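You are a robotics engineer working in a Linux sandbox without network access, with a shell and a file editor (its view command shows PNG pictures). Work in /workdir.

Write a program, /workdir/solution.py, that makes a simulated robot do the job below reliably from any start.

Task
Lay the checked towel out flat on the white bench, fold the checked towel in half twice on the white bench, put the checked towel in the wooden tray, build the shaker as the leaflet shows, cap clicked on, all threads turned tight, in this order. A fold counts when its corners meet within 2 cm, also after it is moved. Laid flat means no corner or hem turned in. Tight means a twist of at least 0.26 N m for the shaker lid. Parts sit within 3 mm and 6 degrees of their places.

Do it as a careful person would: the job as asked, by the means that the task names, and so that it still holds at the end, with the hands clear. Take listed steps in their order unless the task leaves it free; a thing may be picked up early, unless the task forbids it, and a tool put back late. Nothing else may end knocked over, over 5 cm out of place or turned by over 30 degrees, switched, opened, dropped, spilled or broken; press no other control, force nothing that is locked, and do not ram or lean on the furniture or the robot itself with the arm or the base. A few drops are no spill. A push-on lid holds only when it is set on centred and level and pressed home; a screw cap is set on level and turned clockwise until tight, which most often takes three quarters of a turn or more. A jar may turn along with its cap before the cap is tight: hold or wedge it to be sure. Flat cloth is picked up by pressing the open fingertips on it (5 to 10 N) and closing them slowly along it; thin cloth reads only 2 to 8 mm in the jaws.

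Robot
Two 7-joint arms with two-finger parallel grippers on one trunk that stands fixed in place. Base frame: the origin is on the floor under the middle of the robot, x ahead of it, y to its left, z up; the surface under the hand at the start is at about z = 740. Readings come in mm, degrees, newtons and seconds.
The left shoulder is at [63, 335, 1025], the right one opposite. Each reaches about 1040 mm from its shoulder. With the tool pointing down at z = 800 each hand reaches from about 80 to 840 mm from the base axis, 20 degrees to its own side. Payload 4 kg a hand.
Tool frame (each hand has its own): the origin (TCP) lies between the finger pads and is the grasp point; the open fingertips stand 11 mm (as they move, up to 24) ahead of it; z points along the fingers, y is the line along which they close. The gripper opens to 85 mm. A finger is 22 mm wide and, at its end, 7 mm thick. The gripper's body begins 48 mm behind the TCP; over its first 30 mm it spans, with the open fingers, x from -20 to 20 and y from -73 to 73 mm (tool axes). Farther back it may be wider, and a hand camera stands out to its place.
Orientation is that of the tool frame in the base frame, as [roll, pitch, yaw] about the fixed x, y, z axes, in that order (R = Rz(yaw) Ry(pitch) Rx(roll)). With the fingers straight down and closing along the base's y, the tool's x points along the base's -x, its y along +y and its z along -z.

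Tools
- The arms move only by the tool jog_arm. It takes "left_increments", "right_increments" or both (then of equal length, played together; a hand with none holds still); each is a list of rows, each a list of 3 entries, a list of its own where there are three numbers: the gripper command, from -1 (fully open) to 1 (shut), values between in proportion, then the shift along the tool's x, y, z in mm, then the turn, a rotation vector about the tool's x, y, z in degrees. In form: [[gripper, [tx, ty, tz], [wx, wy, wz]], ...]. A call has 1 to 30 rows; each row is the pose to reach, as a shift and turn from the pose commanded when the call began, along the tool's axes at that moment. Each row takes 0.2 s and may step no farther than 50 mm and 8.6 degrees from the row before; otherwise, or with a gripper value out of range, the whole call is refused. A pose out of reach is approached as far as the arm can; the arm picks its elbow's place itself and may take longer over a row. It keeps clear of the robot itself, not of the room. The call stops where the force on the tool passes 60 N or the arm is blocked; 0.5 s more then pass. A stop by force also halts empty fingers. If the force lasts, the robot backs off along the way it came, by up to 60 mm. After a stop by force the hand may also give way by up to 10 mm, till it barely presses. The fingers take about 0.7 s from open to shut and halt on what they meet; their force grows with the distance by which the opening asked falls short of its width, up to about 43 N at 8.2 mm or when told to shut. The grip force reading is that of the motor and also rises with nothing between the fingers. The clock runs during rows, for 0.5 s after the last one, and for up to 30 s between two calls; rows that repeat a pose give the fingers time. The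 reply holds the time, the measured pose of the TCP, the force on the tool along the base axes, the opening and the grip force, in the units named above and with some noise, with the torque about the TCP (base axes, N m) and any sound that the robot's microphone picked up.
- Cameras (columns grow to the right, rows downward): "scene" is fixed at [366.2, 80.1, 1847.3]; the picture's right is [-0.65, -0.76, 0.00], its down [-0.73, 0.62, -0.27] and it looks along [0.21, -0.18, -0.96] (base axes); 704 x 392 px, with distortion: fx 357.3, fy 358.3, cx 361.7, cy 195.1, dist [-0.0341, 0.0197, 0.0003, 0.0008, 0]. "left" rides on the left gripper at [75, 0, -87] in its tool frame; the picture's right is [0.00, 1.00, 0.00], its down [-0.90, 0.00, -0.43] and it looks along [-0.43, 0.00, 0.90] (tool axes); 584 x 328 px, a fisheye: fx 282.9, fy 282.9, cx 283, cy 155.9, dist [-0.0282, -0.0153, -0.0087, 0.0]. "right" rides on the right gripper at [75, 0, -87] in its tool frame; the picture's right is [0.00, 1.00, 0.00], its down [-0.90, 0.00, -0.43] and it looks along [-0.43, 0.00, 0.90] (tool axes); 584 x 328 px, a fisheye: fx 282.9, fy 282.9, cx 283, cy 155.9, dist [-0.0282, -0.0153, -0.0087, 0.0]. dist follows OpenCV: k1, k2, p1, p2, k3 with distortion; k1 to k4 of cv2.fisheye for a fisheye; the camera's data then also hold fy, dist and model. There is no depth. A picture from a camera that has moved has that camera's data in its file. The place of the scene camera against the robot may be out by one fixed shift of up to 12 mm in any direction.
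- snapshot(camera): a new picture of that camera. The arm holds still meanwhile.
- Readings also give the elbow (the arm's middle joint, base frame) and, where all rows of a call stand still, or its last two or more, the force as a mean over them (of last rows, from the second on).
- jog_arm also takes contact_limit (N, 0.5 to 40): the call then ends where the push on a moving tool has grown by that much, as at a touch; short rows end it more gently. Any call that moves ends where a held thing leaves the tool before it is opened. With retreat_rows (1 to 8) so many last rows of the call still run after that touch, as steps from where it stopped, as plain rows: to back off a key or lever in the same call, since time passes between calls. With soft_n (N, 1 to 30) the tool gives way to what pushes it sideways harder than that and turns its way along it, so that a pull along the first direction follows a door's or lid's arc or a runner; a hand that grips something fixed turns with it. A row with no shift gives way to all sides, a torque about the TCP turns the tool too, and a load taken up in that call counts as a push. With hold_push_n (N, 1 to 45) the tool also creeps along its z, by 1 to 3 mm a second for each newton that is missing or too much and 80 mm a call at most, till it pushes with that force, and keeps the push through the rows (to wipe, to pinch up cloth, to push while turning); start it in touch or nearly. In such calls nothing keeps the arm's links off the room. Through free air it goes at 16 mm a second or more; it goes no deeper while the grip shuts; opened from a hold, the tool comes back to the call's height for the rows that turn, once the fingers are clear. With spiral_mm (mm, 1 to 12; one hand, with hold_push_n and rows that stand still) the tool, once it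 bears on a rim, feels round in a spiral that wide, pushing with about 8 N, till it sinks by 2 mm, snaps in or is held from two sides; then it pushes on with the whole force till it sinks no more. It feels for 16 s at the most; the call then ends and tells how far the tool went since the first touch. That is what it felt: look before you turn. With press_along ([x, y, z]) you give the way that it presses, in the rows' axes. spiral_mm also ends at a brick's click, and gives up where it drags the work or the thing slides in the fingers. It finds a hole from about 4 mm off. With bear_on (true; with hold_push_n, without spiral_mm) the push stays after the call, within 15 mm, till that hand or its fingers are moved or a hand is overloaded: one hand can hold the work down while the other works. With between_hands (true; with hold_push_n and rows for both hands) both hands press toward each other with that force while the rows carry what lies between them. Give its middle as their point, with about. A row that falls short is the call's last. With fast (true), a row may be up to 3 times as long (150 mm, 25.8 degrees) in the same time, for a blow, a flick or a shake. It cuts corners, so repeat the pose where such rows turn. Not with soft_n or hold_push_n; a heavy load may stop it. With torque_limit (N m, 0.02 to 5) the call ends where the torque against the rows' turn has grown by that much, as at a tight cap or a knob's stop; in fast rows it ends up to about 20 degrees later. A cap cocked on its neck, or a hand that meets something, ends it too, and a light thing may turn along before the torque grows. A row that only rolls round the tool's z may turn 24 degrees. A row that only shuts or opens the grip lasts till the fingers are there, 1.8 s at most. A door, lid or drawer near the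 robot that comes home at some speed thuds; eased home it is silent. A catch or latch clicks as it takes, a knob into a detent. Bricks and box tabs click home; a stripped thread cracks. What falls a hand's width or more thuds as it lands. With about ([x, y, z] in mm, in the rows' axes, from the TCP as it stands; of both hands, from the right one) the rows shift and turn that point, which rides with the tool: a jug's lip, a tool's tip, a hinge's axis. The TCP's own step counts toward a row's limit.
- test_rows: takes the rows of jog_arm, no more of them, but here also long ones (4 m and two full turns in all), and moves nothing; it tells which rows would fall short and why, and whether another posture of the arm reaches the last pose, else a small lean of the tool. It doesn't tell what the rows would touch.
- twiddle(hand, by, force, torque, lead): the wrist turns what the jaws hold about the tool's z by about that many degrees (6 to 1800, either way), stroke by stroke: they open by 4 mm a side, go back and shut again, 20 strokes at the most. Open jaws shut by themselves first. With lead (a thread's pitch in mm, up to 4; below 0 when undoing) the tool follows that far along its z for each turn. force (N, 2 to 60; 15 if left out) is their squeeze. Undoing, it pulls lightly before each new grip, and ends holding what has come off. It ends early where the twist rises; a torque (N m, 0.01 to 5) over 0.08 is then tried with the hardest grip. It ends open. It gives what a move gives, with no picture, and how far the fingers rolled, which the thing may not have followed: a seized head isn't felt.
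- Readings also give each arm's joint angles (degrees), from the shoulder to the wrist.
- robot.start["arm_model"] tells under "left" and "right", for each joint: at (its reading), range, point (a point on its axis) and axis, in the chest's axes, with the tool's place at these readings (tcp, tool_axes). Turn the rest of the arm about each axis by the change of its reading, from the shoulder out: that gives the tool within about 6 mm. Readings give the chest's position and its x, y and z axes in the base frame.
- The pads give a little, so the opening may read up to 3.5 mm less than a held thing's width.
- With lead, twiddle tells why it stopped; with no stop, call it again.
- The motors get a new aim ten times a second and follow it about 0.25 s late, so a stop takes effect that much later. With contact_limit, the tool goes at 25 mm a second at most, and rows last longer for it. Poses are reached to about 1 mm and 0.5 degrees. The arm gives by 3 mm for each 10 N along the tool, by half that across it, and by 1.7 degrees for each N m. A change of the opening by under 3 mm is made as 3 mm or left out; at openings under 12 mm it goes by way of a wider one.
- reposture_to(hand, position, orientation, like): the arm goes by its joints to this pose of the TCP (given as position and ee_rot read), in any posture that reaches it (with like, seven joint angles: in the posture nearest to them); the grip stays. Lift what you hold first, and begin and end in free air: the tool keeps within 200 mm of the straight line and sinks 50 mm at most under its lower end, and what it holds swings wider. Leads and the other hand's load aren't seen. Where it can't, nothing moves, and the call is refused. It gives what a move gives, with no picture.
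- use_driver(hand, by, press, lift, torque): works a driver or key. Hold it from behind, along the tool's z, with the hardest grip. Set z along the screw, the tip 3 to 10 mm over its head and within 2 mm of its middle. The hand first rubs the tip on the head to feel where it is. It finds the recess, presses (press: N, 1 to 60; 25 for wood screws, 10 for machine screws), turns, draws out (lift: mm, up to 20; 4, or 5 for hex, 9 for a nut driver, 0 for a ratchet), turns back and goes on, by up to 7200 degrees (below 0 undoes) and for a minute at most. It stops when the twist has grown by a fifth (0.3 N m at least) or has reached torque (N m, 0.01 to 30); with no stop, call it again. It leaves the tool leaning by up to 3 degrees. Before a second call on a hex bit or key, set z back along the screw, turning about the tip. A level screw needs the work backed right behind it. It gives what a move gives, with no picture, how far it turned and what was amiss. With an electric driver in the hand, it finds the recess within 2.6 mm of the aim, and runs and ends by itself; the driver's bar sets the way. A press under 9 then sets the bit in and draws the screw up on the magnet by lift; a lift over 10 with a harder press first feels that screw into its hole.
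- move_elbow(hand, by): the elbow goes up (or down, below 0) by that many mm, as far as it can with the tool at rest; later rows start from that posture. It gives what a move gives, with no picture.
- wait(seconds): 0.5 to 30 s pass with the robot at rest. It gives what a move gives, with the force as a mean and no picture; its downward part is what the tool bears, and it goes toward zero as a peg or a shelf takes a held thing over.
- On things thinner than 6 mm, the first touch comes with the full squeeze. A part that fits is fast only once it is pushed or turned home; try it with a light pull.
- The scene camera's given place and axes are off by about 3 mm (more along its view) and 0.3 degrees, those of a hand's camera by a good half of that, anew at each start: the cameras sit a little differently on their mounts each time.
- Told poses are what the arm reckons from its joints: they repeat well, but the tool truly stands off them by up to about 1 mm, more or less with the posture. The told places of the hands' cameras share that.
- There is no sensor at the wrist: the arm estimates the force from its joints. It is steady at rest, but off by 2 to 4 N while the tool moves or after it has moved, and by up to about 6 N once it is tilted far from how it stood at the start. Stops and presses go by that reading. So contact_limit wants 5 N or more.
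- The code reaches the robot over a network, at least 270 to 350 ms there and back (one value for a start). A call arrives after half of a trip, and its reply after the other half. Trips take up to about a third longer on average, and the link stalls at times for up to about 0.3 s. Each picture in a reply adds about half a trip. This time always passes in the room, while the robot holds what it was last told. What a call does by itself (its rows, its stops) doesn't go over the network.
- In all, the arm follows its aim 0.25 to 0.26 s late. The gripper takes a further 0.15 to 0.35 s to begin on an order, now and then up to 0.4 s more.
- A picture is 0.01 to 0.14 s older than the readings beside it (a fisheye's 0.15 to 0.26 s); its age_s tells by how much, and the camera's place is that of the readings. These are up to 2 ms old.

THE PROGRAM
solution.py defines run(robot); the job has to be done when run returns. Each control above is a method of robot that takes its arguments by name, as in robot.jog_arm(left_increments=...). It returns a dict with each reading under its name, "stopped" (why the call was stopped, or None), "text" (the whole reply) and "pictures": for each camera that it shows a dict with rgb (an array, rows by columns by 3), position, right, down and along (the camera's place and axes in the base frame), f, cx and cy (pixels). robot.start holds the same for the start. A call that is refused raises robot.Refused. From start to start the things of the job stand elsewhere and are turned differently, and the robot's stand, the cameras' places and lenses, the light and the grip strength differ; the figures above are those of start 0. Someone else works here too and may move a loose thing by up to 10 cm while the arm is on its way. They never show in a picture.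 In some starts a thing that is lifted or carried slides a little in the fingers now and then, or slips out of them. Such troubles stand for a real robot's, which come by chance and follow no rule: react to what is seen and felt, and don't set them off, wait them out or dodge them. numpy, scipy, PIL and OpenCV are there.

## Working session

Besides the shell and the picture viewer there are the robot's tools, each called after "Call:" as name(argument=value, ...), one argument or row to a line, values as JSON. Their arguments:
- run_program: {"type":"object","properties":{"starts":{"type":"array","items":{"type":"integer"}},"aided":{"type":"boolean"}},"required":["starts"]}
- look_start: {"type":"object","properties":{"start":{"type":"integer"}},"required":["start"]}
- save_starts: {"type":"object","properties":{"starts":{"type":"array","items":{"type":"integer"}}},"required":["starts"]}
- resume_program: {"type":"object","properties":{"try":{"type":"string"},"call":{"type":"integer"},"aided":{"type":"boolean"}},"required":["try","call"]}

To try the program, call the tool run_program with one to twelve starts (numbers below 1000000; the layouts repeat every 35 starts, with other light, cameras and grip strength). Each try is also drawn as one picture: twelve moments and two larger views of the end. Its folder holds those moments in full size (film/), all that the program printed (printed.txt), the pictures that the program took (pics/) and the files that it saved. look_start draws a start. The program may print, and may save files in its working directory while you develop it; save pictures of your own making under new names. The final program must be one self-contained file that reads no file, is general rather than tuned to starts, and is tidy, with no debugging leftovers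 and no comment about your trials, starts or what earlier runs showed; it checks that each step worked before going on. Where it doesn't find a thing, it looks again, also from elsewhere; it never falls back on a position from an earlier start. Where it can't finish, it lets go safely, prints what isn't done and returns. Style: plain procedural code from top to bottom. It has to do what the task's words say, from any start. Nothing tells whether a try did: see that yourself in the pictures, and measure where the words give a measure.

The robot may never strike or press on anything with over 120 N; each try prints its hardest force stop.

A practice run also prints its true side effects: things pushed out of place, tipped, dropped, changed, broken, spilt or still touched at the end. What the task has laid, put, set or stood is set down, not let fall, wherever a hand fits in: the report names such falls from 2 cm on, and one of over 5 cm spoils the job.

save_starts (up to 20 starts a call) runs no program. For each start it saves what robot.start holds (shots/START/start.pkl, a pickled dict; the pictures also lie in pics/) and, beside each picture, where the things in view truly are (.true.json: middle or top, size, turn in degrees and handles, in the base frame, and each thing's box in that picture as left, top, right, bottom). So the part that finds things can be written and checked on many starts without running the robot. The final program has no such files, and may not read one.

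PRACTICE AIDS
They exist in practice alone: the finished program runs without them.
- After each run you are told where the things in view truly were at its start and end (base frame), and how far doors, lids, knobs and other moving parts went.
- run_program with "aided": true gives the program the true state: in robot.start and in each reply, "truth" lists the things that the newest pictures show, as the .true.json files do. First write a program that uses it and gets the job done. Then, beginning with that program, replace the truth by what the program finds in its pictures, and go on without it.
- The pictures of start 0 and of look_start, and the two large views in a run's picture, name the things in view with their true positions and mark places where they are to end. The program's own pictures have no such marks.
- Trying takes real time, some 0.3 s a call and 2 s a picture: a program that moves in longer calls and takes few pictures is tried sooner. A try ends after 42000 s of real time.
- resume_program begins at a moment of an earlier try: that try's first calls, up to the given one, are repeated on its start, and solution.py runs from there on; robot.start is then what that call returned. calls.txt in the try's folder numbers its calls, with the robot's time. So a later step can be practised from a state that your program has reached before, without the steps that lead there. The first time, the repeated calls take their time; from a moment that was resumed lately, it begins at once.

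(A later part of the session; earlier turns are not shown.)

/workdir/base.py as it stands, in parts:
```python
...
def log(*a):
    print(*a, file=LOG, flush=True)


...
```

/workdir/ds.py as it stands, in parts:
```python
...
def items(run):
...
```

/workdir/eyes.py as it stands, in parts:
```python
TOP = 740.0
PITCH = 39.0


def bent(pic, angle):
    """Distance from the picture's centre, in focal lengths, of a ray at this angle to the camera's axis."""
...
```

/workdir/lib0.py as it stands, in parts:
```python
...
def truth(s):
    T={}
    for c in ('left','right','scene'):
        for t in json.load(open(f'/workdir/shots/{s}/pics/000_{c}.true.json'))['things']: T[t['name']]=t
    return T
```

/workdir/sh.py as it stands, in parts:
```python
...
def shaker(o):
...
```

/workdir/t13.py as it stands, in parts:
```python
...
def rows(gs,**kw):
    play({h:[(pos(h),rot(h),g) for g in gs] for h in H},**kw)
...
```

View /workdir/start0/pics/000_scene.png

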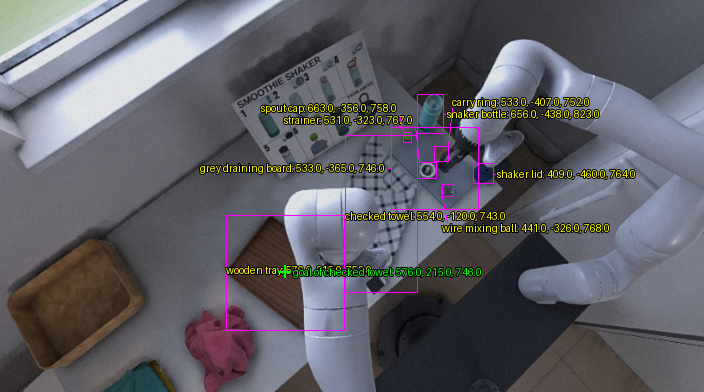

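```bash
cd /workdir && cat vt3.py vt4.py vt5.py vt6.py | cut -c1-220; grep -h -o "stopped[^;]*left the tool.*" runs/02[789]*/log.txt | head -3; grep -h "left the tool" runs/02[789]*/log.txt | sed 's/.*\] //' | sort | uniq -c | sort -rn | head -4; grep -h -i "roll\|heard\|twist\|sank" runs/027*/log.txt | sed 's/.*el \[[^]]*\]//' | cut -c1-250 | sort | uniq -c | sort -rn | head -20
```

```text
from vt1 import *
import time,warnings;warnings.simplefilter('ignore')
def P(run,tag):
    ps,d=pair(run,tag)
    if ps is None: return None,None
    ps=[prepared(p,85) for p in ps]
    for p in ps: p['free']=p['free']|(np.indices(p['free'].shape)[0]<215)&(abs(np.indices(p['free'].shape)[1]-p['cx'])<265)
    return ps,d
if __name__=='__main__':
  for run in sorted(glob.glob('runs/02[69]_start*')):
    s=int(run.split('start')[-1]);T=truth(s);o=np.array(T['white bench']['top'][:2]);edge=o[0]-350
    print(run[5:],end=' ')
    ps,d=P(run,'start');t0=time.time()
    O=towel_outline(ps,o+[-130,-325],330);A=d['T'][0][:2]
    print('out',np.round(O.mean(0)-A),np.round([O[:,0].min()-A[0],O[:,0].max()-A[0],O[:,1].min()-A[1],O[:,1].max()-A[1]]),end=' ')
    e=front_edge(ps,o[1]-325,O[:,0].min()-150,O[:,0].min()+25);print('edge',e and round(e-edge,1),end=' ')
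    ps,d=P(run,'l1')
    e=front_edge(ps,o[1]-325,edge-60,edge+25);print(e and round(e-edge,1),end=' ')
    f=leaflet_foot(ps,o[1]-315,edge+385,edge+560);m=re.search(r'>> foot (\S+)',open(run+'/log.txt').read())
    print('foot %.0f'%(min(f(o[1]-315+156),f(o[1]-315-156))-o[0]-float(m[1])),end=' ')
    t=tray_pose(ps,o+[-100,0],edge);tt=T['linen tray'];print('tray',t and (np.round(t[0]-tt['top'][:2]),round(t[1]-tt['yaw']-90),round(float(t[2]),2)),'%.1fs'%(time.time()-t0))
from vt3 import *
out=[]
for s in range(35):
    T=truth(s);o=np.array(T['white bench']['top'][:2]);edge=o[0]-350;tt=T['linen tray']
    ps=[prepared(loadpic(f'shots/{s}/pics/000_{c}.png'),85) for c in('left','right')]
    O=towel_outline(ps,np.array([550,-100]),450);A=np.array(T['checked towel']['own_corners'][0][:2])
    t=tray_pose(ps,o+[-100,0],edge)
    print(s,O is not None and np.round(O.mean(0)-A-[200,-150]),'tray',t and (np.round(t[0]-tt['top'][:2]),round(t[1]-tt['yaw']-90),round(float(t[2]),2)),end=' | ' if s%2==0 else '\n')
print()
for run in sorted(glob.glob('runs/029_start*')):
    s=int(run.split('start')[-1]);T=truth(s);o=np.array(T['white bench']['top'][:2]);edge=o[0]-350;tt=T['linen tray']
    I=[d for d in items(run) if d['tag']=='f2']
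    if not I: continue
    t=tray_pose([prepared(pic(I[0]),60)],np.array(tt['top'][:2]),edge)
    print(s,t and (np.round(t[0]-tt['top'][:2]),round(t[1]-tt['yaw']-90),round(float(t[2]),2)))
from vt3 import *
for run in sorted(glob.glob('runs/02[345689]_start*')):
    s=int(run.split('start')[-1]);T=truth(s);o=np.array(T['white bench']['top'][:2]);edge=o[0]-350
    ps,d=P(run,'l1')
    if ps is None: continue
    L=lattice(ps,743);A,B=d['T'][:2,:2];a,u,w=check_at(L,0,7);b,u2,w2=check_at(L,0,0)
    t=run[5:].replace('start','')+' l1 %d '%len(L)+str(np.round(np.r_[a+34*u+5*w-A,b+34*u2-32*w2-B]).astype(int))+' '+''.join('%d'%min(9,v//4) for v in hem_reach(ps,L,0,1))
    ps,d=P(run,'flat')
    if ps is not None:
        L=lattice(ps,742);A,B,C,D=d['T'][:,:2]
        rows=''.join(str(sum(k[0]==i for k in L)) for i in range(12))
        t+=' | %.2f '%d['open']+rows+' '+''.join('%d'%min(9,v//4) for v in hem_reach(ps,L,0,1))+' %d %d'%((check_at(L,5,7)[0]-(A+D)/2)[0],(check_at(L,5,0)[0]-(B+C)/2)[0])+' z %d %d'%(d['T'][0,2]-740,d['T'][1,2]-740)
    print(t)
from vt3 import *
for run in sorted(glob.glob('runs/02[4689]_start*')):
    s=int(run.split('start')[-1]);T=truth(s);o=np.array(T['white bench']['top'][:2]);edge=o[0]-350
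    ps,d=P(run,'f1')
    if ps is None: continue
    L=lattice(ps,746);A,B,C,D=d['T'][:,:2]
    a,u,w=check_at(L,5,7);b,u2,w2=check_at(L,5,0)
    print(run[5:].replace('start',''),''.join(str(sum(k[0]==i for k in L)) for i in range(7)),''.join(str(sum(k[1]==i for k in L)) for i in range(8)),np.round(np.r_[a-22*u+5*w-D,b-22*u2-32*w2-C]).astype(int),end='  |  ' 
stopped in row 13 (right hand): the held thing left the tool; the commanded pose is now the measured one
stopped in row 14 (right hand): the held thing left the tool; the commanded pose is now the measured one
stopped in row 11 (right hand): the held thing left the tool; the commanded pose is now the measured one
      1 stopped in row 2 (right hand): the held thing left the tool; the commanded pose is now the measured one
      1 stopped in row 14 (right hand): the held thing left the tool; the commanded pose is now the measured one
      1 stopped in row 13 (right hand): the held thing left the tool; the commanded pose is now the measured one
      1 stopped in row 11 (right hand): the held thing left the tool; the commanded pose is now the measured one
      6  the twist at the wrist rose to the torque asked for
      6     >> heard: thud
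      3  stopped in row 3 (right hand): it sank and bears again, or is held from two sides; the commanded pose is now the measured one
      1     >> heard: thud, thud
      1     >> fingers rolled: 723.0
      1     >> fingers rolled: 713.0
      1     >> fingers rolled: 703.0
```

```bash
cd /workdir && python3 -c "
from lib0 import truth
import numpy as np,itertools
N=['wire mixing ball','strainer','carry ring','shaker lid','spout cap','shaker bottle']
for s in range(35):
    T=truth(s);b=np.array(T['white bench']['top'][:2]);t=T['linen tray']
    P={n:np.array(T[n]['centre'][:2]) for n in N if n in T}
    d=min((np.linalg.norm(P[a]-P[c]),a.split()[-1],c.split()[-1]) for a,c in itertools.combinations(list(P)[:5],2))
    print(s,b,'tray',np.round(t['top'][:2]),round(t['yaw']+90),'min %d %s %s'%d,' '.join('%s(%d,%d)'%(n.split()[-1][:3],*(P[n]-b)) for n in P))
"
```

```text
0 [680. 210.] tray [576. 215.] 15 min 84 strainer ring bal(-239,-536) str(-149,-533) rin(-147,-617) lid(-271,-670) cap(-17,-566) bot(-24,-648)
1 [730. 210.] tray [607. 223.] -8 min 84 strainer ring bal(-260,-528) str(-170,-528) rin(-172,-612) lid(-284,-652) cap(18,-643) bot(-80,-608)
2 [730. 110.] tray [698. 138.] -9 min 77 ball lid bal(-260,-528) str(-170,-528) rin(-172,-612) lid(-303,-593) cap(-258,-672) bot(-62,-626)
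3 [730. 210.] tray [582. 166.] 3 min 75 ball cap bal(-260,-528) str(-170,-528) rin(-172,-612) lid(-282,-654) cap(-269,-453) bot(-41,-631)
4 [680. 210.] tray [584. 244.] 11 min 57 ball lid bal(-259,-624) str(-170,-528) rin(-192,-637) lid(-316,-628) cap(-83,-628) bot(59,-580)
5 [730. 160.] tray [548. 141.] 1 min 84 strainer ring bal(-329,-536) str(-170,-528) rin(-172,-612) lid(-268,-612) cap(53,-595) bot(-80,-608)
6 [680. 210.] tray [570. 249.] -3 min 84 strainer ring bal(-236,-461) str(-157,-539) rin(-156,-623) lid(-263,-678) cap(-72,-537) bot(-27,-646)
7 [680. 210.] tray [652. 212.] -26 min 72 ball lid bal(-294,-542) str(-177,-529) rin(-179,-613) lid(-276,-612) cap(-92,-530) bot(-62,-599)
8 [730. 210.] tray [602. 245.] -10 min 81 ring cap bal(-231,-544) str(38,-550) rin(-172,-612) lid(-313,-655) cap(-93,-594) bot(43,-634)
9 [630. 110.] tray [483. 143.] -4 min 84 strainer ring bal(-251,-525) str(-161,-525) rin(-162,-609) lid(-259,-609) cap(-76,-525) bot(-29,-617)
10 [630. 210.] tray [560. 210.] 20 min 84 strainer ring bal(-260,-528) str(-170,-528) rin(-172,-612) lid(-308,-657) cap(17,-566) bot(-61,-609)
11 [630. 110.] tray [595.  62.] 2 min 84 strainer ring bal(-292,-563) str(-170,-528) rin(-172,-612) lid(-287,-655) cap(33,-600) bot(-80,-561)
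12 [680. 210.] tray [601. 196.] -4 min 77 ball lid bal(-250,-577) str(-163,-531) rin(-113,-621) lid(-258,-654) cap(-334,-585) bot(12,-578)
13 [630. 210.] tray [523. 216.] -3 min 84 ball lid bal(-260,-528) str(1,-575) rin(-172,-612) lid(-268,-612) cap(-334,-683) bot(77,-647)
14 [630. 210.] tray [490. 222.] 6 min 86 ball lid bal(-260,-528) str(-170,-528) rin(63,-570) lid(-321,-589) cap(-267,-676) bot(51,-663)
15 [730. 160.] tray [640. 185.] 13 min 84 strainer ring bal(26,-571) str(-170,-528) rin(-172,-612) lid(-286,-659) cap(-85,-528) bot(-80,-608)
16 [680. 160.] tray [559. 119.] 2 min 84 strainer ring bal(-261,-528) str(-171,-527) rin(-171,-611) lid(-313,-653) cap(-23,-566) bot(-45,-629)
17 [580. 110.] tray [469. 131.] 12 min 84 strainer cap bal(-265,-534) str(16,-612) rin(-176,-619) lid(-273,-618) cap(48,-534) bot(-85,-615)
18 [730. 260.] tray [584. 286.] 15 min 85 strainer cap bal(-262,-429) str(-168,-540) rin(-139,-638) lid(-280,-670) cap(-83,-540) bot(18,-597)
19 [680. 160.] tray [593. 160.] -8 min 89 strainer lid bal(-289,-447) str(-181,-590) rin(27,-587) lid(-268,-612) cap(-85,-528) bot(-80,-608)
20 [580. 160.] tray [465. 153.] -3 min 48 ball strainer bal(-221,-563) str(-182,-535) rin(-190,-618) lid(-335,-652) cap(-312,-554) bot(57,-613)
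21 [680. 160.] tray [576. 113.] -3 min 73 ball ring bal(-226,-635) str(-191,-544) rin(-299,-631) lid(-89,-618) cap(-162,-678) bot(16,-605)
22 [680. 160.] tray [575. 164.] -1 min 56 ball cap bal(-260,-528) str(25,-567) rin(-172,-612) lid(-291,-611) cap(-206,-543) bot(-80,-608)
23 [680. 110.] tray [622. 133.] 5 min 73 ball cap bal(-260,-528) str(-170,-528) rin(-151,-644) lid(-264,-640) cap(-332,-541) bot(-47,-628)
24 [630. 160.] tray [548. 128.] -9 min 85 strainer cap bal(-260,-528) str(17,-548) rin(-163,-614) lid(-255,-617) cap(50,-627) bot(-80,-608)
25 [730. 160.] tray [691. 117.] 0 min 84 strainer ring bal(-256,-556) str(-170,-528) rin(-172,-612) lid(-295,-653) cap(37,-589) bot(-69,-559)
26 [730. 160.] tray [629. 145.] 18 min 89 ball lid bal(-258,-525) str(-168,-525) rin(-172,-645) lid(-308,-599) cap(19,-554) bot(-83,-551)
27 [730. 260.] tray [641. 288.] 8 min 84 strainer ring bal(-266,-535) str(-176,-532) rin(-175,-616) lid(-326,-608) cap(98,-618) bot(-84,-609)
28 [680. 160.] tray [634. 162.] 5 min 84 ball lid bal(-244,-531) str(-155,-536) rin(-146,-631) lid(-257,-614) cap(-45,-562) bot(-38,-651)
29 [730. 260.] tray [630. 257.] -21 min 84 strainer ring bal(-302,-540) str(-170,-528) rin(-172,-612) lid(-265,-658) cap(81,-622) bot(59,-568)
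30 [580. 210.] tray [418. 215.] -11 min 98 ring cap bal(-259,-443) str(4,-530) rin(-165,-643) lid(-268,-612) cap(-186,-547) bot(-81,-628)
31 [680. 160.] tray [576. 198.] 5 min 64 ring cap bal(-260,-528) str(-170,-528) rin(-172,-612) lid(-285,-661) cap(-183,-676) bot(-41,-615)
32 [730. 260.] tray [579. 275.] 0 min 60 strainer cap bal(34,-571) str(-176,-537) rin(-205,-635) lid(-311,-649) cap(-236,-545) bot(-84,-615)
33 [730. 110.] tray [586. 128.] -11 min 90 ball strainer bal(-260,-528) str(-170,-528) rin(-126,-614) lid(-275,-658) cap(14,-644) bot(61,-546)
34 [730. 260.] tray [663. 295.] 0 min 90 ball strainer bal(-260,-528) str(-170,-528) rin(-197,-654) lid(-308,-625) cap(-4,-652) bot(-53,-591)
```

```bash
cd /workdir && for s in 3 16; do echo == $s; grep -n -B7 -A6 "left the tool" runs/027_start$s/log.txt | sed 's/ q \[.*el \[[^]]*\]//; s/ M \[[^]]*\]//' | cut -c1-190 | head -34; cat runs/027_start$s/printed.txt | cut -c1-300 | head -8; done; ls runs/027_start3
```

```text
== 3
18-14 t 49.9 w254 r [669.8, -369.0, 1010.8] [-179.9, -20.1, -0.3] F [-0.8, -0.5, 0.4] gap 85.1 0.1 
19-   AT 15 shaker bottle [689.0, -421.0, 823.0] 0 116.0 [748.0, 898.0] True
20-16 t 52.1 w263 r [689.1, -422.0, 990.3] [180.0, -0.4, -0.1] F [0.0, 1.3, -0.3] gap 85.1 0.2 
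21-   AT 17 shaker bottle [689.0, -421.0, 823.0] 0 116.0 [748.0, 898.0] True
22-18 t 53.8 w268 r [688.7, -420.6, 924.4] [-180.0, 0.1, -0.1] F [0.3, 1.6, 1.5] gap 85.1 0.0 
23-19 t 55.6 w274 r [688.7, -420.7, 857.8] [-180.0, 0.1, -0.1] F [-1.2, -0.3, 0.9] gap 85.1 0.0 
24-20 t 57.8 w286 r [689.0, -421.2, 859.6] [-179.9, 0.1, 0.2] F [0.0, 0.2, 3.3] gap 62.1 39.4 
25:21 t 61.0 w305 r [598.1, -161.0, 913.1] [179.6, 0.2, -0.3] F [-0.3, 0.7, 0.2] gap 0.0 19.3 stopped in row 11 (right hand): the held thing left the tool; the commanded pose is now the meas
26-Traceback (most recent call last):
27-  File "solution.py", line 166, in run
28-    main(robot)
29-    ~~~~^^^^^^^
30-  File "solution.py", line 749, in main
31-    towel(robot) if which(robot) in (0, 9, 24, 1, 12, 7, 27, 14, 2, 20, 11, 17) else shaker_only(robot)
EXC RuntimeError: slipped
== 16
18-14 t 47.5 w298 r [620.8, -420.1, 1010.8] [-180.0, -19.8, 0.1] F [0.5, 0.9, -1.3] gap 85.1 0.1 
19-   AT 15 shaker bottle [635.0, -469.0, 823.0] 0 -106.0 [748.0, 898.0] True
20-16 t 49.4 w305 r [634.5, -468.8, 990.1] [179.9, -0.2, 0.1] F [-0.6, 1.2, -0.3] gap 85.1 0.1 
21-   AT 17 shaker bottle [635.0, -469.0, 823.0] 0 -106.0 [748.0, 898.0] True
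22-18 t 51.1 w311 r [635.0, -469.3, 924.9] [179.9, -0.3, 0.1] F [0.3, 1.5, -0.1] gap 85.1 0.0 
23-19 t 52.9 w316 r [634.9, -468.7, 857.9] [179.9, -0.2, 0.1] F [0.0, -0.2, -0.1] gap 85.1 0.1 
24-20 t 55.0 w327 r [635.0, -468.9, 860.1] [180.0, -0.2, 0.1] F [-1.2, 0.6, 3.0] gap 61.6 36.7 
25:21 t 58.3 w345 r [580.2, -159.1, 895.3] [179.8, 0.0, 0.1] F [-1.5, 0.3, 0.6] gap 14.7 2.0 stopped in row 13 (right hand): the held thing left the tool; the commanded pose is now the measu
26-22 t 63.1 w360 r [580.3, -159.5, 846.2] [179.8, 0.1, 0.0] F [-0.3, 0.9, 0.1] gap 0.0 22.2 
27-23 t 65.1 w366 r [580.3, -159.5, 846.3] [179.8, 0.1, 0.0] F [-0.2, 0.8, 0.0] gap 85.1 0.1 
28-24 t 67.1 w372 r [579.7, -159.7, 990.2] [179.8, 0.0, 0.0] F [-1.0, 1.2, 0.1] gap 85.1 0.1 
29-   AT 25 shaker bottle [584.0, -190.0, 769.0] 90 -176.0 [731.0, 807.0] True
30-26 t 69.9 w382 l [573.6, -84.8, 842.7] [179.9, 60.0, 94.8] F [-0.3, -1.3, 0.2] gap 84.8 0.1 
31-27 t 72.1 w389 l [579.9, -153.6, 803.3] [-179.9, 60.0, 95.3] F [-0.7, -2.5, 0.5] gap 84.8 0.1 
--
69-60 t 129.7 w627 r [589.4, -193.7, 990.7] [-179.9, 0.0, 0.4] F [-0.3, 0.0, -0.3] gap 72.0 0.0 
70-   AT 61 carry ring [639.0, -214.0, 761.0] 51 -29.0 [723.0, 799.0] True
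71-62 t 133.5 w643 r [366.2, -491.6, 930.2] [-179.8, 0.4, -0.1] F [-0.7, 1.0, 0.0] gap 80.0 0.1 
72-   AT 63 shaker lid [367.0, -493.0, 763.0] 9 -11.0 [738.0, 789.0] True
73-64 t 136.2 w654 r [367.7, -493.0, 768.6] [-179.9, -0.1, -0.1] F [-0.2, 1.1, 0.1] gap 79.5 0.0 
74-65 t 138.3 w664 r [368.2, -493.0, 768.9] [-179.9, -0.1, 0.0] F [-1.7, 0.4, 2.4] gap 60.0 38.7 
75-   GOT shaker lid 60.0 [ 1.2        0.        -0.5660082] [-1.7  0.4  2.4]
76:66 t 142.5 w683 r [537.9, -307.4, 923.1] [179.9, 0.0, -0.2] F [-0.6, 0.0, -0.1] gap 0.0 20.7 stopped in row 14 (right hand): the held thing left the tool; the commanded pose is now the me
77-Traceback (most recent call last):
78-  File "solution.py", line 166, in run
79-    main(robot)
80-    ~~~~^^^^^^^
81-  File "solution.py", line 749, in main
82-    towel(robot) if which(robot) in (0, 9, 24, 1, 12, 7, 27, 14, 2, 20, 11, 17) else shaker_only(robot)
EXC RuntimeError: slipped
calls.txt
film
film.png
log.txt
pics
printed.txt
solution.py
```

```bash
mkdir -p /workdir/src && cd /workdir/src && cat > a_motion.py <<'EOF'
"""Lays the towel flat, folds it twice, puts it in the tray and builds the shaker. Units: mm, degrees, newtons."""
import math
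import re

import cv2
import numpy as np
from scipy.optimize import least_squares, minimize
from scipy.spatial.transform import Rotation

TOP = 740.0
UP = np.array([0.0, 0.0, 1.0])
HANDS = ("left", "right")
SHOULDER = {"left": np.array([63.0, 335.0, 1025.0]), "right": np.array([63.0, -335.0, 1025.0])}
UPRIGHT = (0, 0, 0)

now = {}    # the robot, its last reply, what it has heard, and the opening last asked of each hand
aim = {}    # the yaw and tilt with which each hand carries the cloth
scene = {}  # what the cameras have found


class Trouble(Exception):
    """A step has not worked."""


# ---------------------------------------------------------------- geometry

def unit(v):
    return np.array(v, float) / np.linalg.norm(v)


def heading(angle):
    return np.array([math.cos(math.radians(angle)), math.sin(math.radians(angle)), 0.0])


def bearing(v):
    return math.degrees(math.atan2(v[1], v[0]))


def left_of(v):
    return np.array([-v[1], v[0]])


def turn(vector):
    return Rotation.from_rotvec(np.asarray(vector, float), degrees=True).as_matrix()


def turn_vector(r):
    return Rotation.from_matrix(r).as_rotvec(degrees=True)


def down(yaw):
    """Fingers straight down, with the hand's camera on the side that yaw points to."""
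    return turn(UP * yaw) @ np.diag([1.0, -1.0, -1.0])


def yaw_across(direction, near):
    """The yaw nearest to near at which the fingers close along this direction."""
    return (bearing(direction) - near) % 180 - 90 + near


def tip_reach(opening):
    """How far the fingertips stand ahead of the TCP."""
    return math.sqrt(57 ** 2 - (opening / 2 - 5.5) ** 2) - 33


def wrist_span(hand, p, r):
    return np.linalg.norm(p - 309.5 * r[:, 2] - SHOULDER[hand])


def lean(hand, p, yaw, tilt=UPRIGHT):
    """Fingers down and tilted as asked, leant further where the wrist would be too far from the shoulder or too near."""
    axis, r, angle = heading(bearing(p - SHOULDER[hand]) - 90), turn(tilt) @ down(yaw), 0.0
    while wrist_span(hand, p, turn(axis * angle) @ r) > 720 and angle < 75:
        angle += 0.5
    while wrist_span(hand, p, turn(axis * angle) @ r) < 310 and angle > -45:
        angle -= 0.5
    return turn(axis * angle) @ r


def by_tips(hand, tips, yaw, tilt=UPRIGHT, opening=0):
    """The pose that has the point between the fingertips at tips."""
    r = lean(hand, tips + 24 * UP, yaw, tilt)
    return tips - tip_reach(opening) * r[:, 2], r, opening


def by_finger(point, r, opening, side):
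    """The pose that has the tip of one finger at this point; the other lies to this side along the tool's y."""
    return point - r[:, 2] * tip_reach(opening) + side * r[:, 1] * opening / 2, r, opening


def rolled(hand, tips, roll):
    """Fingers closing sideways and pointing to the left by roll."""
    for pitch in np.arange(0, 30.5, 0.5):
        tilt = turn([roll, 0, 0]) @ turn([0, pitch, 0])
        r = tilt @ down(0)
        if wrist_span(hand, tips - 24 * r[:, 2], r) >= 312:
            break
    return lean(hand, tips + 24 * UP, 0, turn_vector(tilt))


def line(p0, r0, p, r, opening, step=45, count=1):
    """The poses along a straight way, in at least count rows."""
    w = turn_vector(r @ r0.T)
    count = max(count, math.ceil(np.linalg.norm(p - p0) / step), math.ceil(np.linalg.norm(w) / 7.5))
    return [(p0 + (p - p0) * k / count, turn(w * k / count) @ r0, opening) for k in range(1, count + 1)]


def tool_pose(hand, angles):
    model = now["robot"].start["arm_model"][hand]
    r, p = np.eye(3), np.array(now["robot"].start["chest position"], float)
    for axis, point, at, angle in zip(model["axis"], model["point"], model["at"], angles):
        step = turn(unit(axis) * (angle - at))
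        p, r = p + r @ (point - step @ point), r @ step
    return r @ model["tcp"] + p, r @ np.array(model["tool_axes"]).T


def upright_posture(hand, p, r):
    """Joint angles for this pose with the elbow up."""
    model = now["robot"].start["arm_model"][hand]
    limits = np.array(model["range"])

    def miss(angles):
        position, orientation = tool_pose(hand, angles)
        return np.r_[position - p, 5 * turn_vector(orientation @ r.T), 0.05 * angles[2]]
    best = None
    for roll in (0, 110, -110):
        first = [bearing(p - SHOULDER[hand]) * model["axis"][0][2], 25, 0, 85, 0, 70, roll]
        fit = least_squares(miss, first, bounds=(limits[:, 0] + 3, limits[:, 1] - 3), max_nfev=40)
        if best is None or fit.cost < best.cost - 0.1:
            best = fit
        if best.cost < 0.05:
            break
    return best.x


# ---------------------------------------------------------------- readings and motion

def pos(hand):
    return np.array(now["reply"][hand + "_position"], float)


def rot(hand):
    return Rotation.from_euler("xyz", now["reply"][hand + "_ee_rot"], degrees=True).as_matrix()


def tip(hand, opening=0):
    return pos(hand) + tip_reach(opening) * rot(hand)[:, 2]


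def gap(hand):
    return now["reply"][hand + "_finger_gap"]


def here(hand, opening, shift=(0, 0, 0)):
    return pos(hand) + shift, rot(hand), opening


def call(control, **arguments):
    """Runs one of the robot's controls, and gives the reason why it stopped, or an empty text."""
    now["reply"] = reply = getattr(now["robot"], control)(**arguments)
    log_reply(control, arguments, reply)  #dev
    now["heard"] += "".join(re.findall(r"heard:.*", reply["text"]))
    stopped = reply["stopped"] or ""
    if "blocked" in stopped or "passed its limit" in stopped:
        raise Trouble("an arm met something on its way")
    return stopped


def rows_to(hand, path):
    p0, r0 = pos(hand), rot(hand)
    return [[float(np.clip(1 - opening / 42.5, -1, 1)), (r0.T @ (p - p0)).tolist(), turn_vector(r0.T @ r).tolist()]
            for p, r, opening in path]


def play(paths, **options):
    """Takes one hand or both through lists of (position, orientation, opening). Gives the reason for a stop."""
    fine = {hand: [here(hand, 0)] for hand in paths}
    for poses in zip(*paths.values()):
        count = max(len(line(*fine[hand][-1][:2], *pose, 48)) for hand, pose in zip(paths, poses))
        for hand, pose in zip(paths, poses):
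            fine[hand] += line(*fine[hand][-1][:2], *pose, 48, count)
    stopped = call("jog_arm", **{hand + "_increments": rows_to(hand, path[1:31]) for hand, path in fine.items()}, **options)
    now.update({hand: path[:31][-1][2] for hand, path in fine.items()})
    done = int(re.search(r"row (\d+)|$", stopped)[1] or 30)
    still_held = "left the tool" in stopped and all(gap(hand) > 0.4 for hand in paths)
    rest = {hand: path[done + 1:] for hand, path in fine.items() if path[done + 1:]}
    if stopped and not still_held:
        return stopped
    return play(rest, **options) if rest else ""


def move(hand, p, r=None, opening=None, step=45, **options):
    r, opening = rot(hand) if r is None else r, now[hand] if opening is None else opening
    return play({hand: line(pos(hand), rot(hand), np.array(p, float), r, opening, step)}, **options)


def glide(goals):
    """Straight ways for one hand or both, ending together."""
    play({hand: [goal] for hand, goal in goals.items()})


def swing(hand, p, r):
    """Goes to a pose by the joints, and ends with the elbow up."""
    p = np.array(p, float)
    try:
        call("reposture_to", hand=hand, position=p.tolist(), like=upright_posture(hand, p, r).tolist(),
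             orientation=Rotation.from_matrix(r).as_euler("xyz", degrees=True).tolist())
    except now["robot"].Refused:
        log("    >> REFUSED swing", hand, p.round())  #dev
        move(hand, p, r)


def jaws(hand, opening):
    play({hand: [here(hand, opening)]})


def sink(hand, z, limit=6):
    """Goes gently down to this height. Tells whether it touched something on the way."""
    return "changed by" in move(hand, np.r_[pos(hand)[:2], z], step=2.5, contact_limit=limit)


def bear(paths, newtons, **options):
    """Presses with this force over and above what the hands read in free air."""
    idle = np.mean([now["reply"][hand + "_force"][2] for hand in paths])
    return play(paths, hold_push_n=float(np.clip(newtons + idle, max(4, newtons - 3), min(45, newtons + 8))), **options)


def downward(hand):
    return (-rot(hand)[2]).tolist()
EOF
python3 - <<'EOF'
import re
e=open('/workdir/eyes.py').read().replace('TOP = 740.0\nPITCH = 39.0\n\n\n','')
e2=open('/workdir/eyes2.py').read()
s='''

# ---------------------------------------------------------------- pictures

PITCH = 39.0  # of the towel's checks


'''+e.rstrip()+'\n\n\n'+e2.rstrip()+'\n'
open('/workdir/src/b_eyes.py','w').write(s)
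EOF
grep -n "turn\b\|turns\|\bdown\b\|\bline\b" b_eyes.py | cut -c1-150; grep -h -o "stopped[^;]*" ../runs/0*/log.txt | sed 's/[0-9]\+/N/g' | sort | uniq -c | sort -rn | head -20
```

```text
11:    return angle * (1 + k[0] * angle ** 2 + k[1] * angle ** 4 + k[2] * angle ** 6 + k[3] * angle ** 8)
16:    x, y, z = d @ np.array(pic["right"]), d @ np.array(pic["down"]), d @ np.array(pic["along"])
19:    return np.stack([pic["cx"] + pic["f"] * scale * x, pic["cy"] + pic["fy"] * scale * y], -1)
36:    return dict(pic, rgb=rgb / white, free=~hidden & (angle < 0.98))
44:    return cv2.remap(image, uv[..., 0], uv[..., 1], cv2.INTER_LINEAR, borderValue=(math.nan,) * 3)
50:    return np.stack([x, y, np.full_like(x, z)], -1)
55:    return cv2.getStructuringElement(cv2.MORPH_ELLIPSE, (n, n))
59:    return np.clip((v - low) / (high - low), 0, 1).astype(np.float32)
67:        return ramp(g - b, 0.06, 0.2) * ramp(g - r, 0.0, 0.04)
69:        return cv2.morphologyEx(ramp(r - b, 0.08, 0.3) * ramp(r - g, 0.04, 0.14), cv2.MORPH_TOPHAT, disc(44))
71:        return ramp(b - r, 0.08, 0.2) * ramp(b - g, 0.04, 0.1)
73:        return ramp(np.minimum(g, b) - r, 0.02, 0.06) * ramp(g - b, -0.07, -0.04)
75:        return ramp(r - b, 0.08, 0.16) * ramp(g - b, 0.0, 0.03)
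78:        return np.log(rgb.mean(-1) + 0.1) * plain
80:    return np.minimum(abs(grey - cv2.medianBlur(grey, 5)) + abs(grey - cv2.GaussianBlur(grey, (0, 0), 2)) / 2, 0.15) * cv2.erode(plain, disc(14)) /
86:    return k / k.sum()
110:    return weight @ points[near][:, :2] / weight.sum(), score[i, j] / least
115:    turns = np.arange(0, 360, 5)
116:    like = sample(pic, np.array([[np.r_[centre, z] + r * heading(a) for r in range(36, 56, 2)] for a in turns]), hue(pic, "ring"))
117:    total = np.nansum(like, 1) @ np.array([heading(a) for a in turns])
118:    return math.degrees(math.atan2(total[1], total[0]))
122:    return heading(az) * math.sin(math.radians(tilt)) + UP * math.cos(math.radians(tilt))
126:    return np.array([x, y, TOP + 2 + 75 * math.cos(math.radians(tilt)) + 29 * math.sin(math.radians(tilt))])
132:    turn = np.linspace(0, 2 * math.pi, 24, endpoint=False)[:, None]
133:    circle = np.cos(turn) * side + np.sin(turn) * np.cross(axis, side)
142:    return -gain / max(total, 1)
161:        return None
170:        return f.fun, pose(f.x)
180:    return (middle, tilt, (az + 180) % 360 - 180, misfit) if misfit < -0.5 else None
193:    turn = np.arange(24) * math.pi / 12
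196:        ring = grey[np.round(i + 8 * np.cos(turn)).astype(int), np.round(j + 8 * np.sin(turn)).astype(int)]
200:    return found
236:        return {}
240:    return {(far - i, j - right): p for (i, j), p in best.items() if i <= far and 0 <= j - right < 8}
250:    return places[k] + ([row, column] - index[k]) @ axes, -unit(axes[0]), unit(axes[1])
264:        return None
265:    return points[labels == 1 + stats[1:, 4].argmax()][:, :2]
268:def line_strength(pics, origin, turn, xs, ys):
271:    points = np.r_[origin, TOP] + x[..., None] * heading(turn) + y[..., None] * heading(turn + 90)
278:    return sum(s[0] for s in shares) / np.maximum(sum(s[1] for s in shares), len(ys) / 2)
291:    return np.mean(found) if found and np.ptp(found) < 12 else None
297:    turns = np.arange(-24, 25, 1.5)
298:    share = np.array([line_strength(pics, (0, y) + heading(0)[:2] * near, a, xs - near, np.arange(-150, 151, 5.0)) for a in turns])
300:        return lambda at: far + 0 * at
303:    a = math.radians(turns[best])
304:    return lambda at: near + (x - near) / math.cos(a) - math.tan(a) * (at - y)
315:    for turn in np.arange(-45, 45, 1.5):
316:        out = np.maximum(abs(plate @ heading(turn)) - 145, abs(plate @ heading(turn + 90)) - 110)
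320:        best = max(best, (score[i, j], turn, i, j))
321:    return (points[best[2:]][:2], best[1], best[0]) if best[0] > 0.3 else None
335:    return np.array(reach)
     43 stopped in row N (right hand): the force on the tool changed by as much as was asked
     27 stopped in row N (right hand): the held thing left the tool
     16 stopped (right hand): the arm was blocked (forearm on something outside)
      8 stopped in row N (right hand): the arm was blocked (upper arm on something outside)
      7 stopped in row N (left hand): the force on the tool passed its limit at N N (the readings are from after the stop) (hand on the other arm)
      6 stopped in row N (left hand): the held thing left the tool
      5 stopped in row N (right hand): the arm was blocked
      5 stopped in row N (right hand): it sank and bears again, or is held from two sides
      3 stopped in row N (right hand): the arm was blocked (hand on the other arm)
      2 stopped in row N (right hand): the arm was blocked (forearm on something outside)
      2 stopped in row N (left hand): the force on the tool changed by as much as was asked (hand on the other arm)
      2 stopped (right hand): the arm was blocked (upper arm on something outside)
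      1 stopped in row N (right hand): the force on the tool passed its limit at N N (the readings are from after the stop)
      1 stopped in row N (right hand): the arm was blocked (upper arm on the other arm)
      1 stopped in row N (left hand): the force on the tool passed its limit at N N (the readings are from after the stop)
      1 stopped in row N (left hand): the arm was blocked (hand on the other arm)
      1 stopped (right hand): the arm was blocked
```

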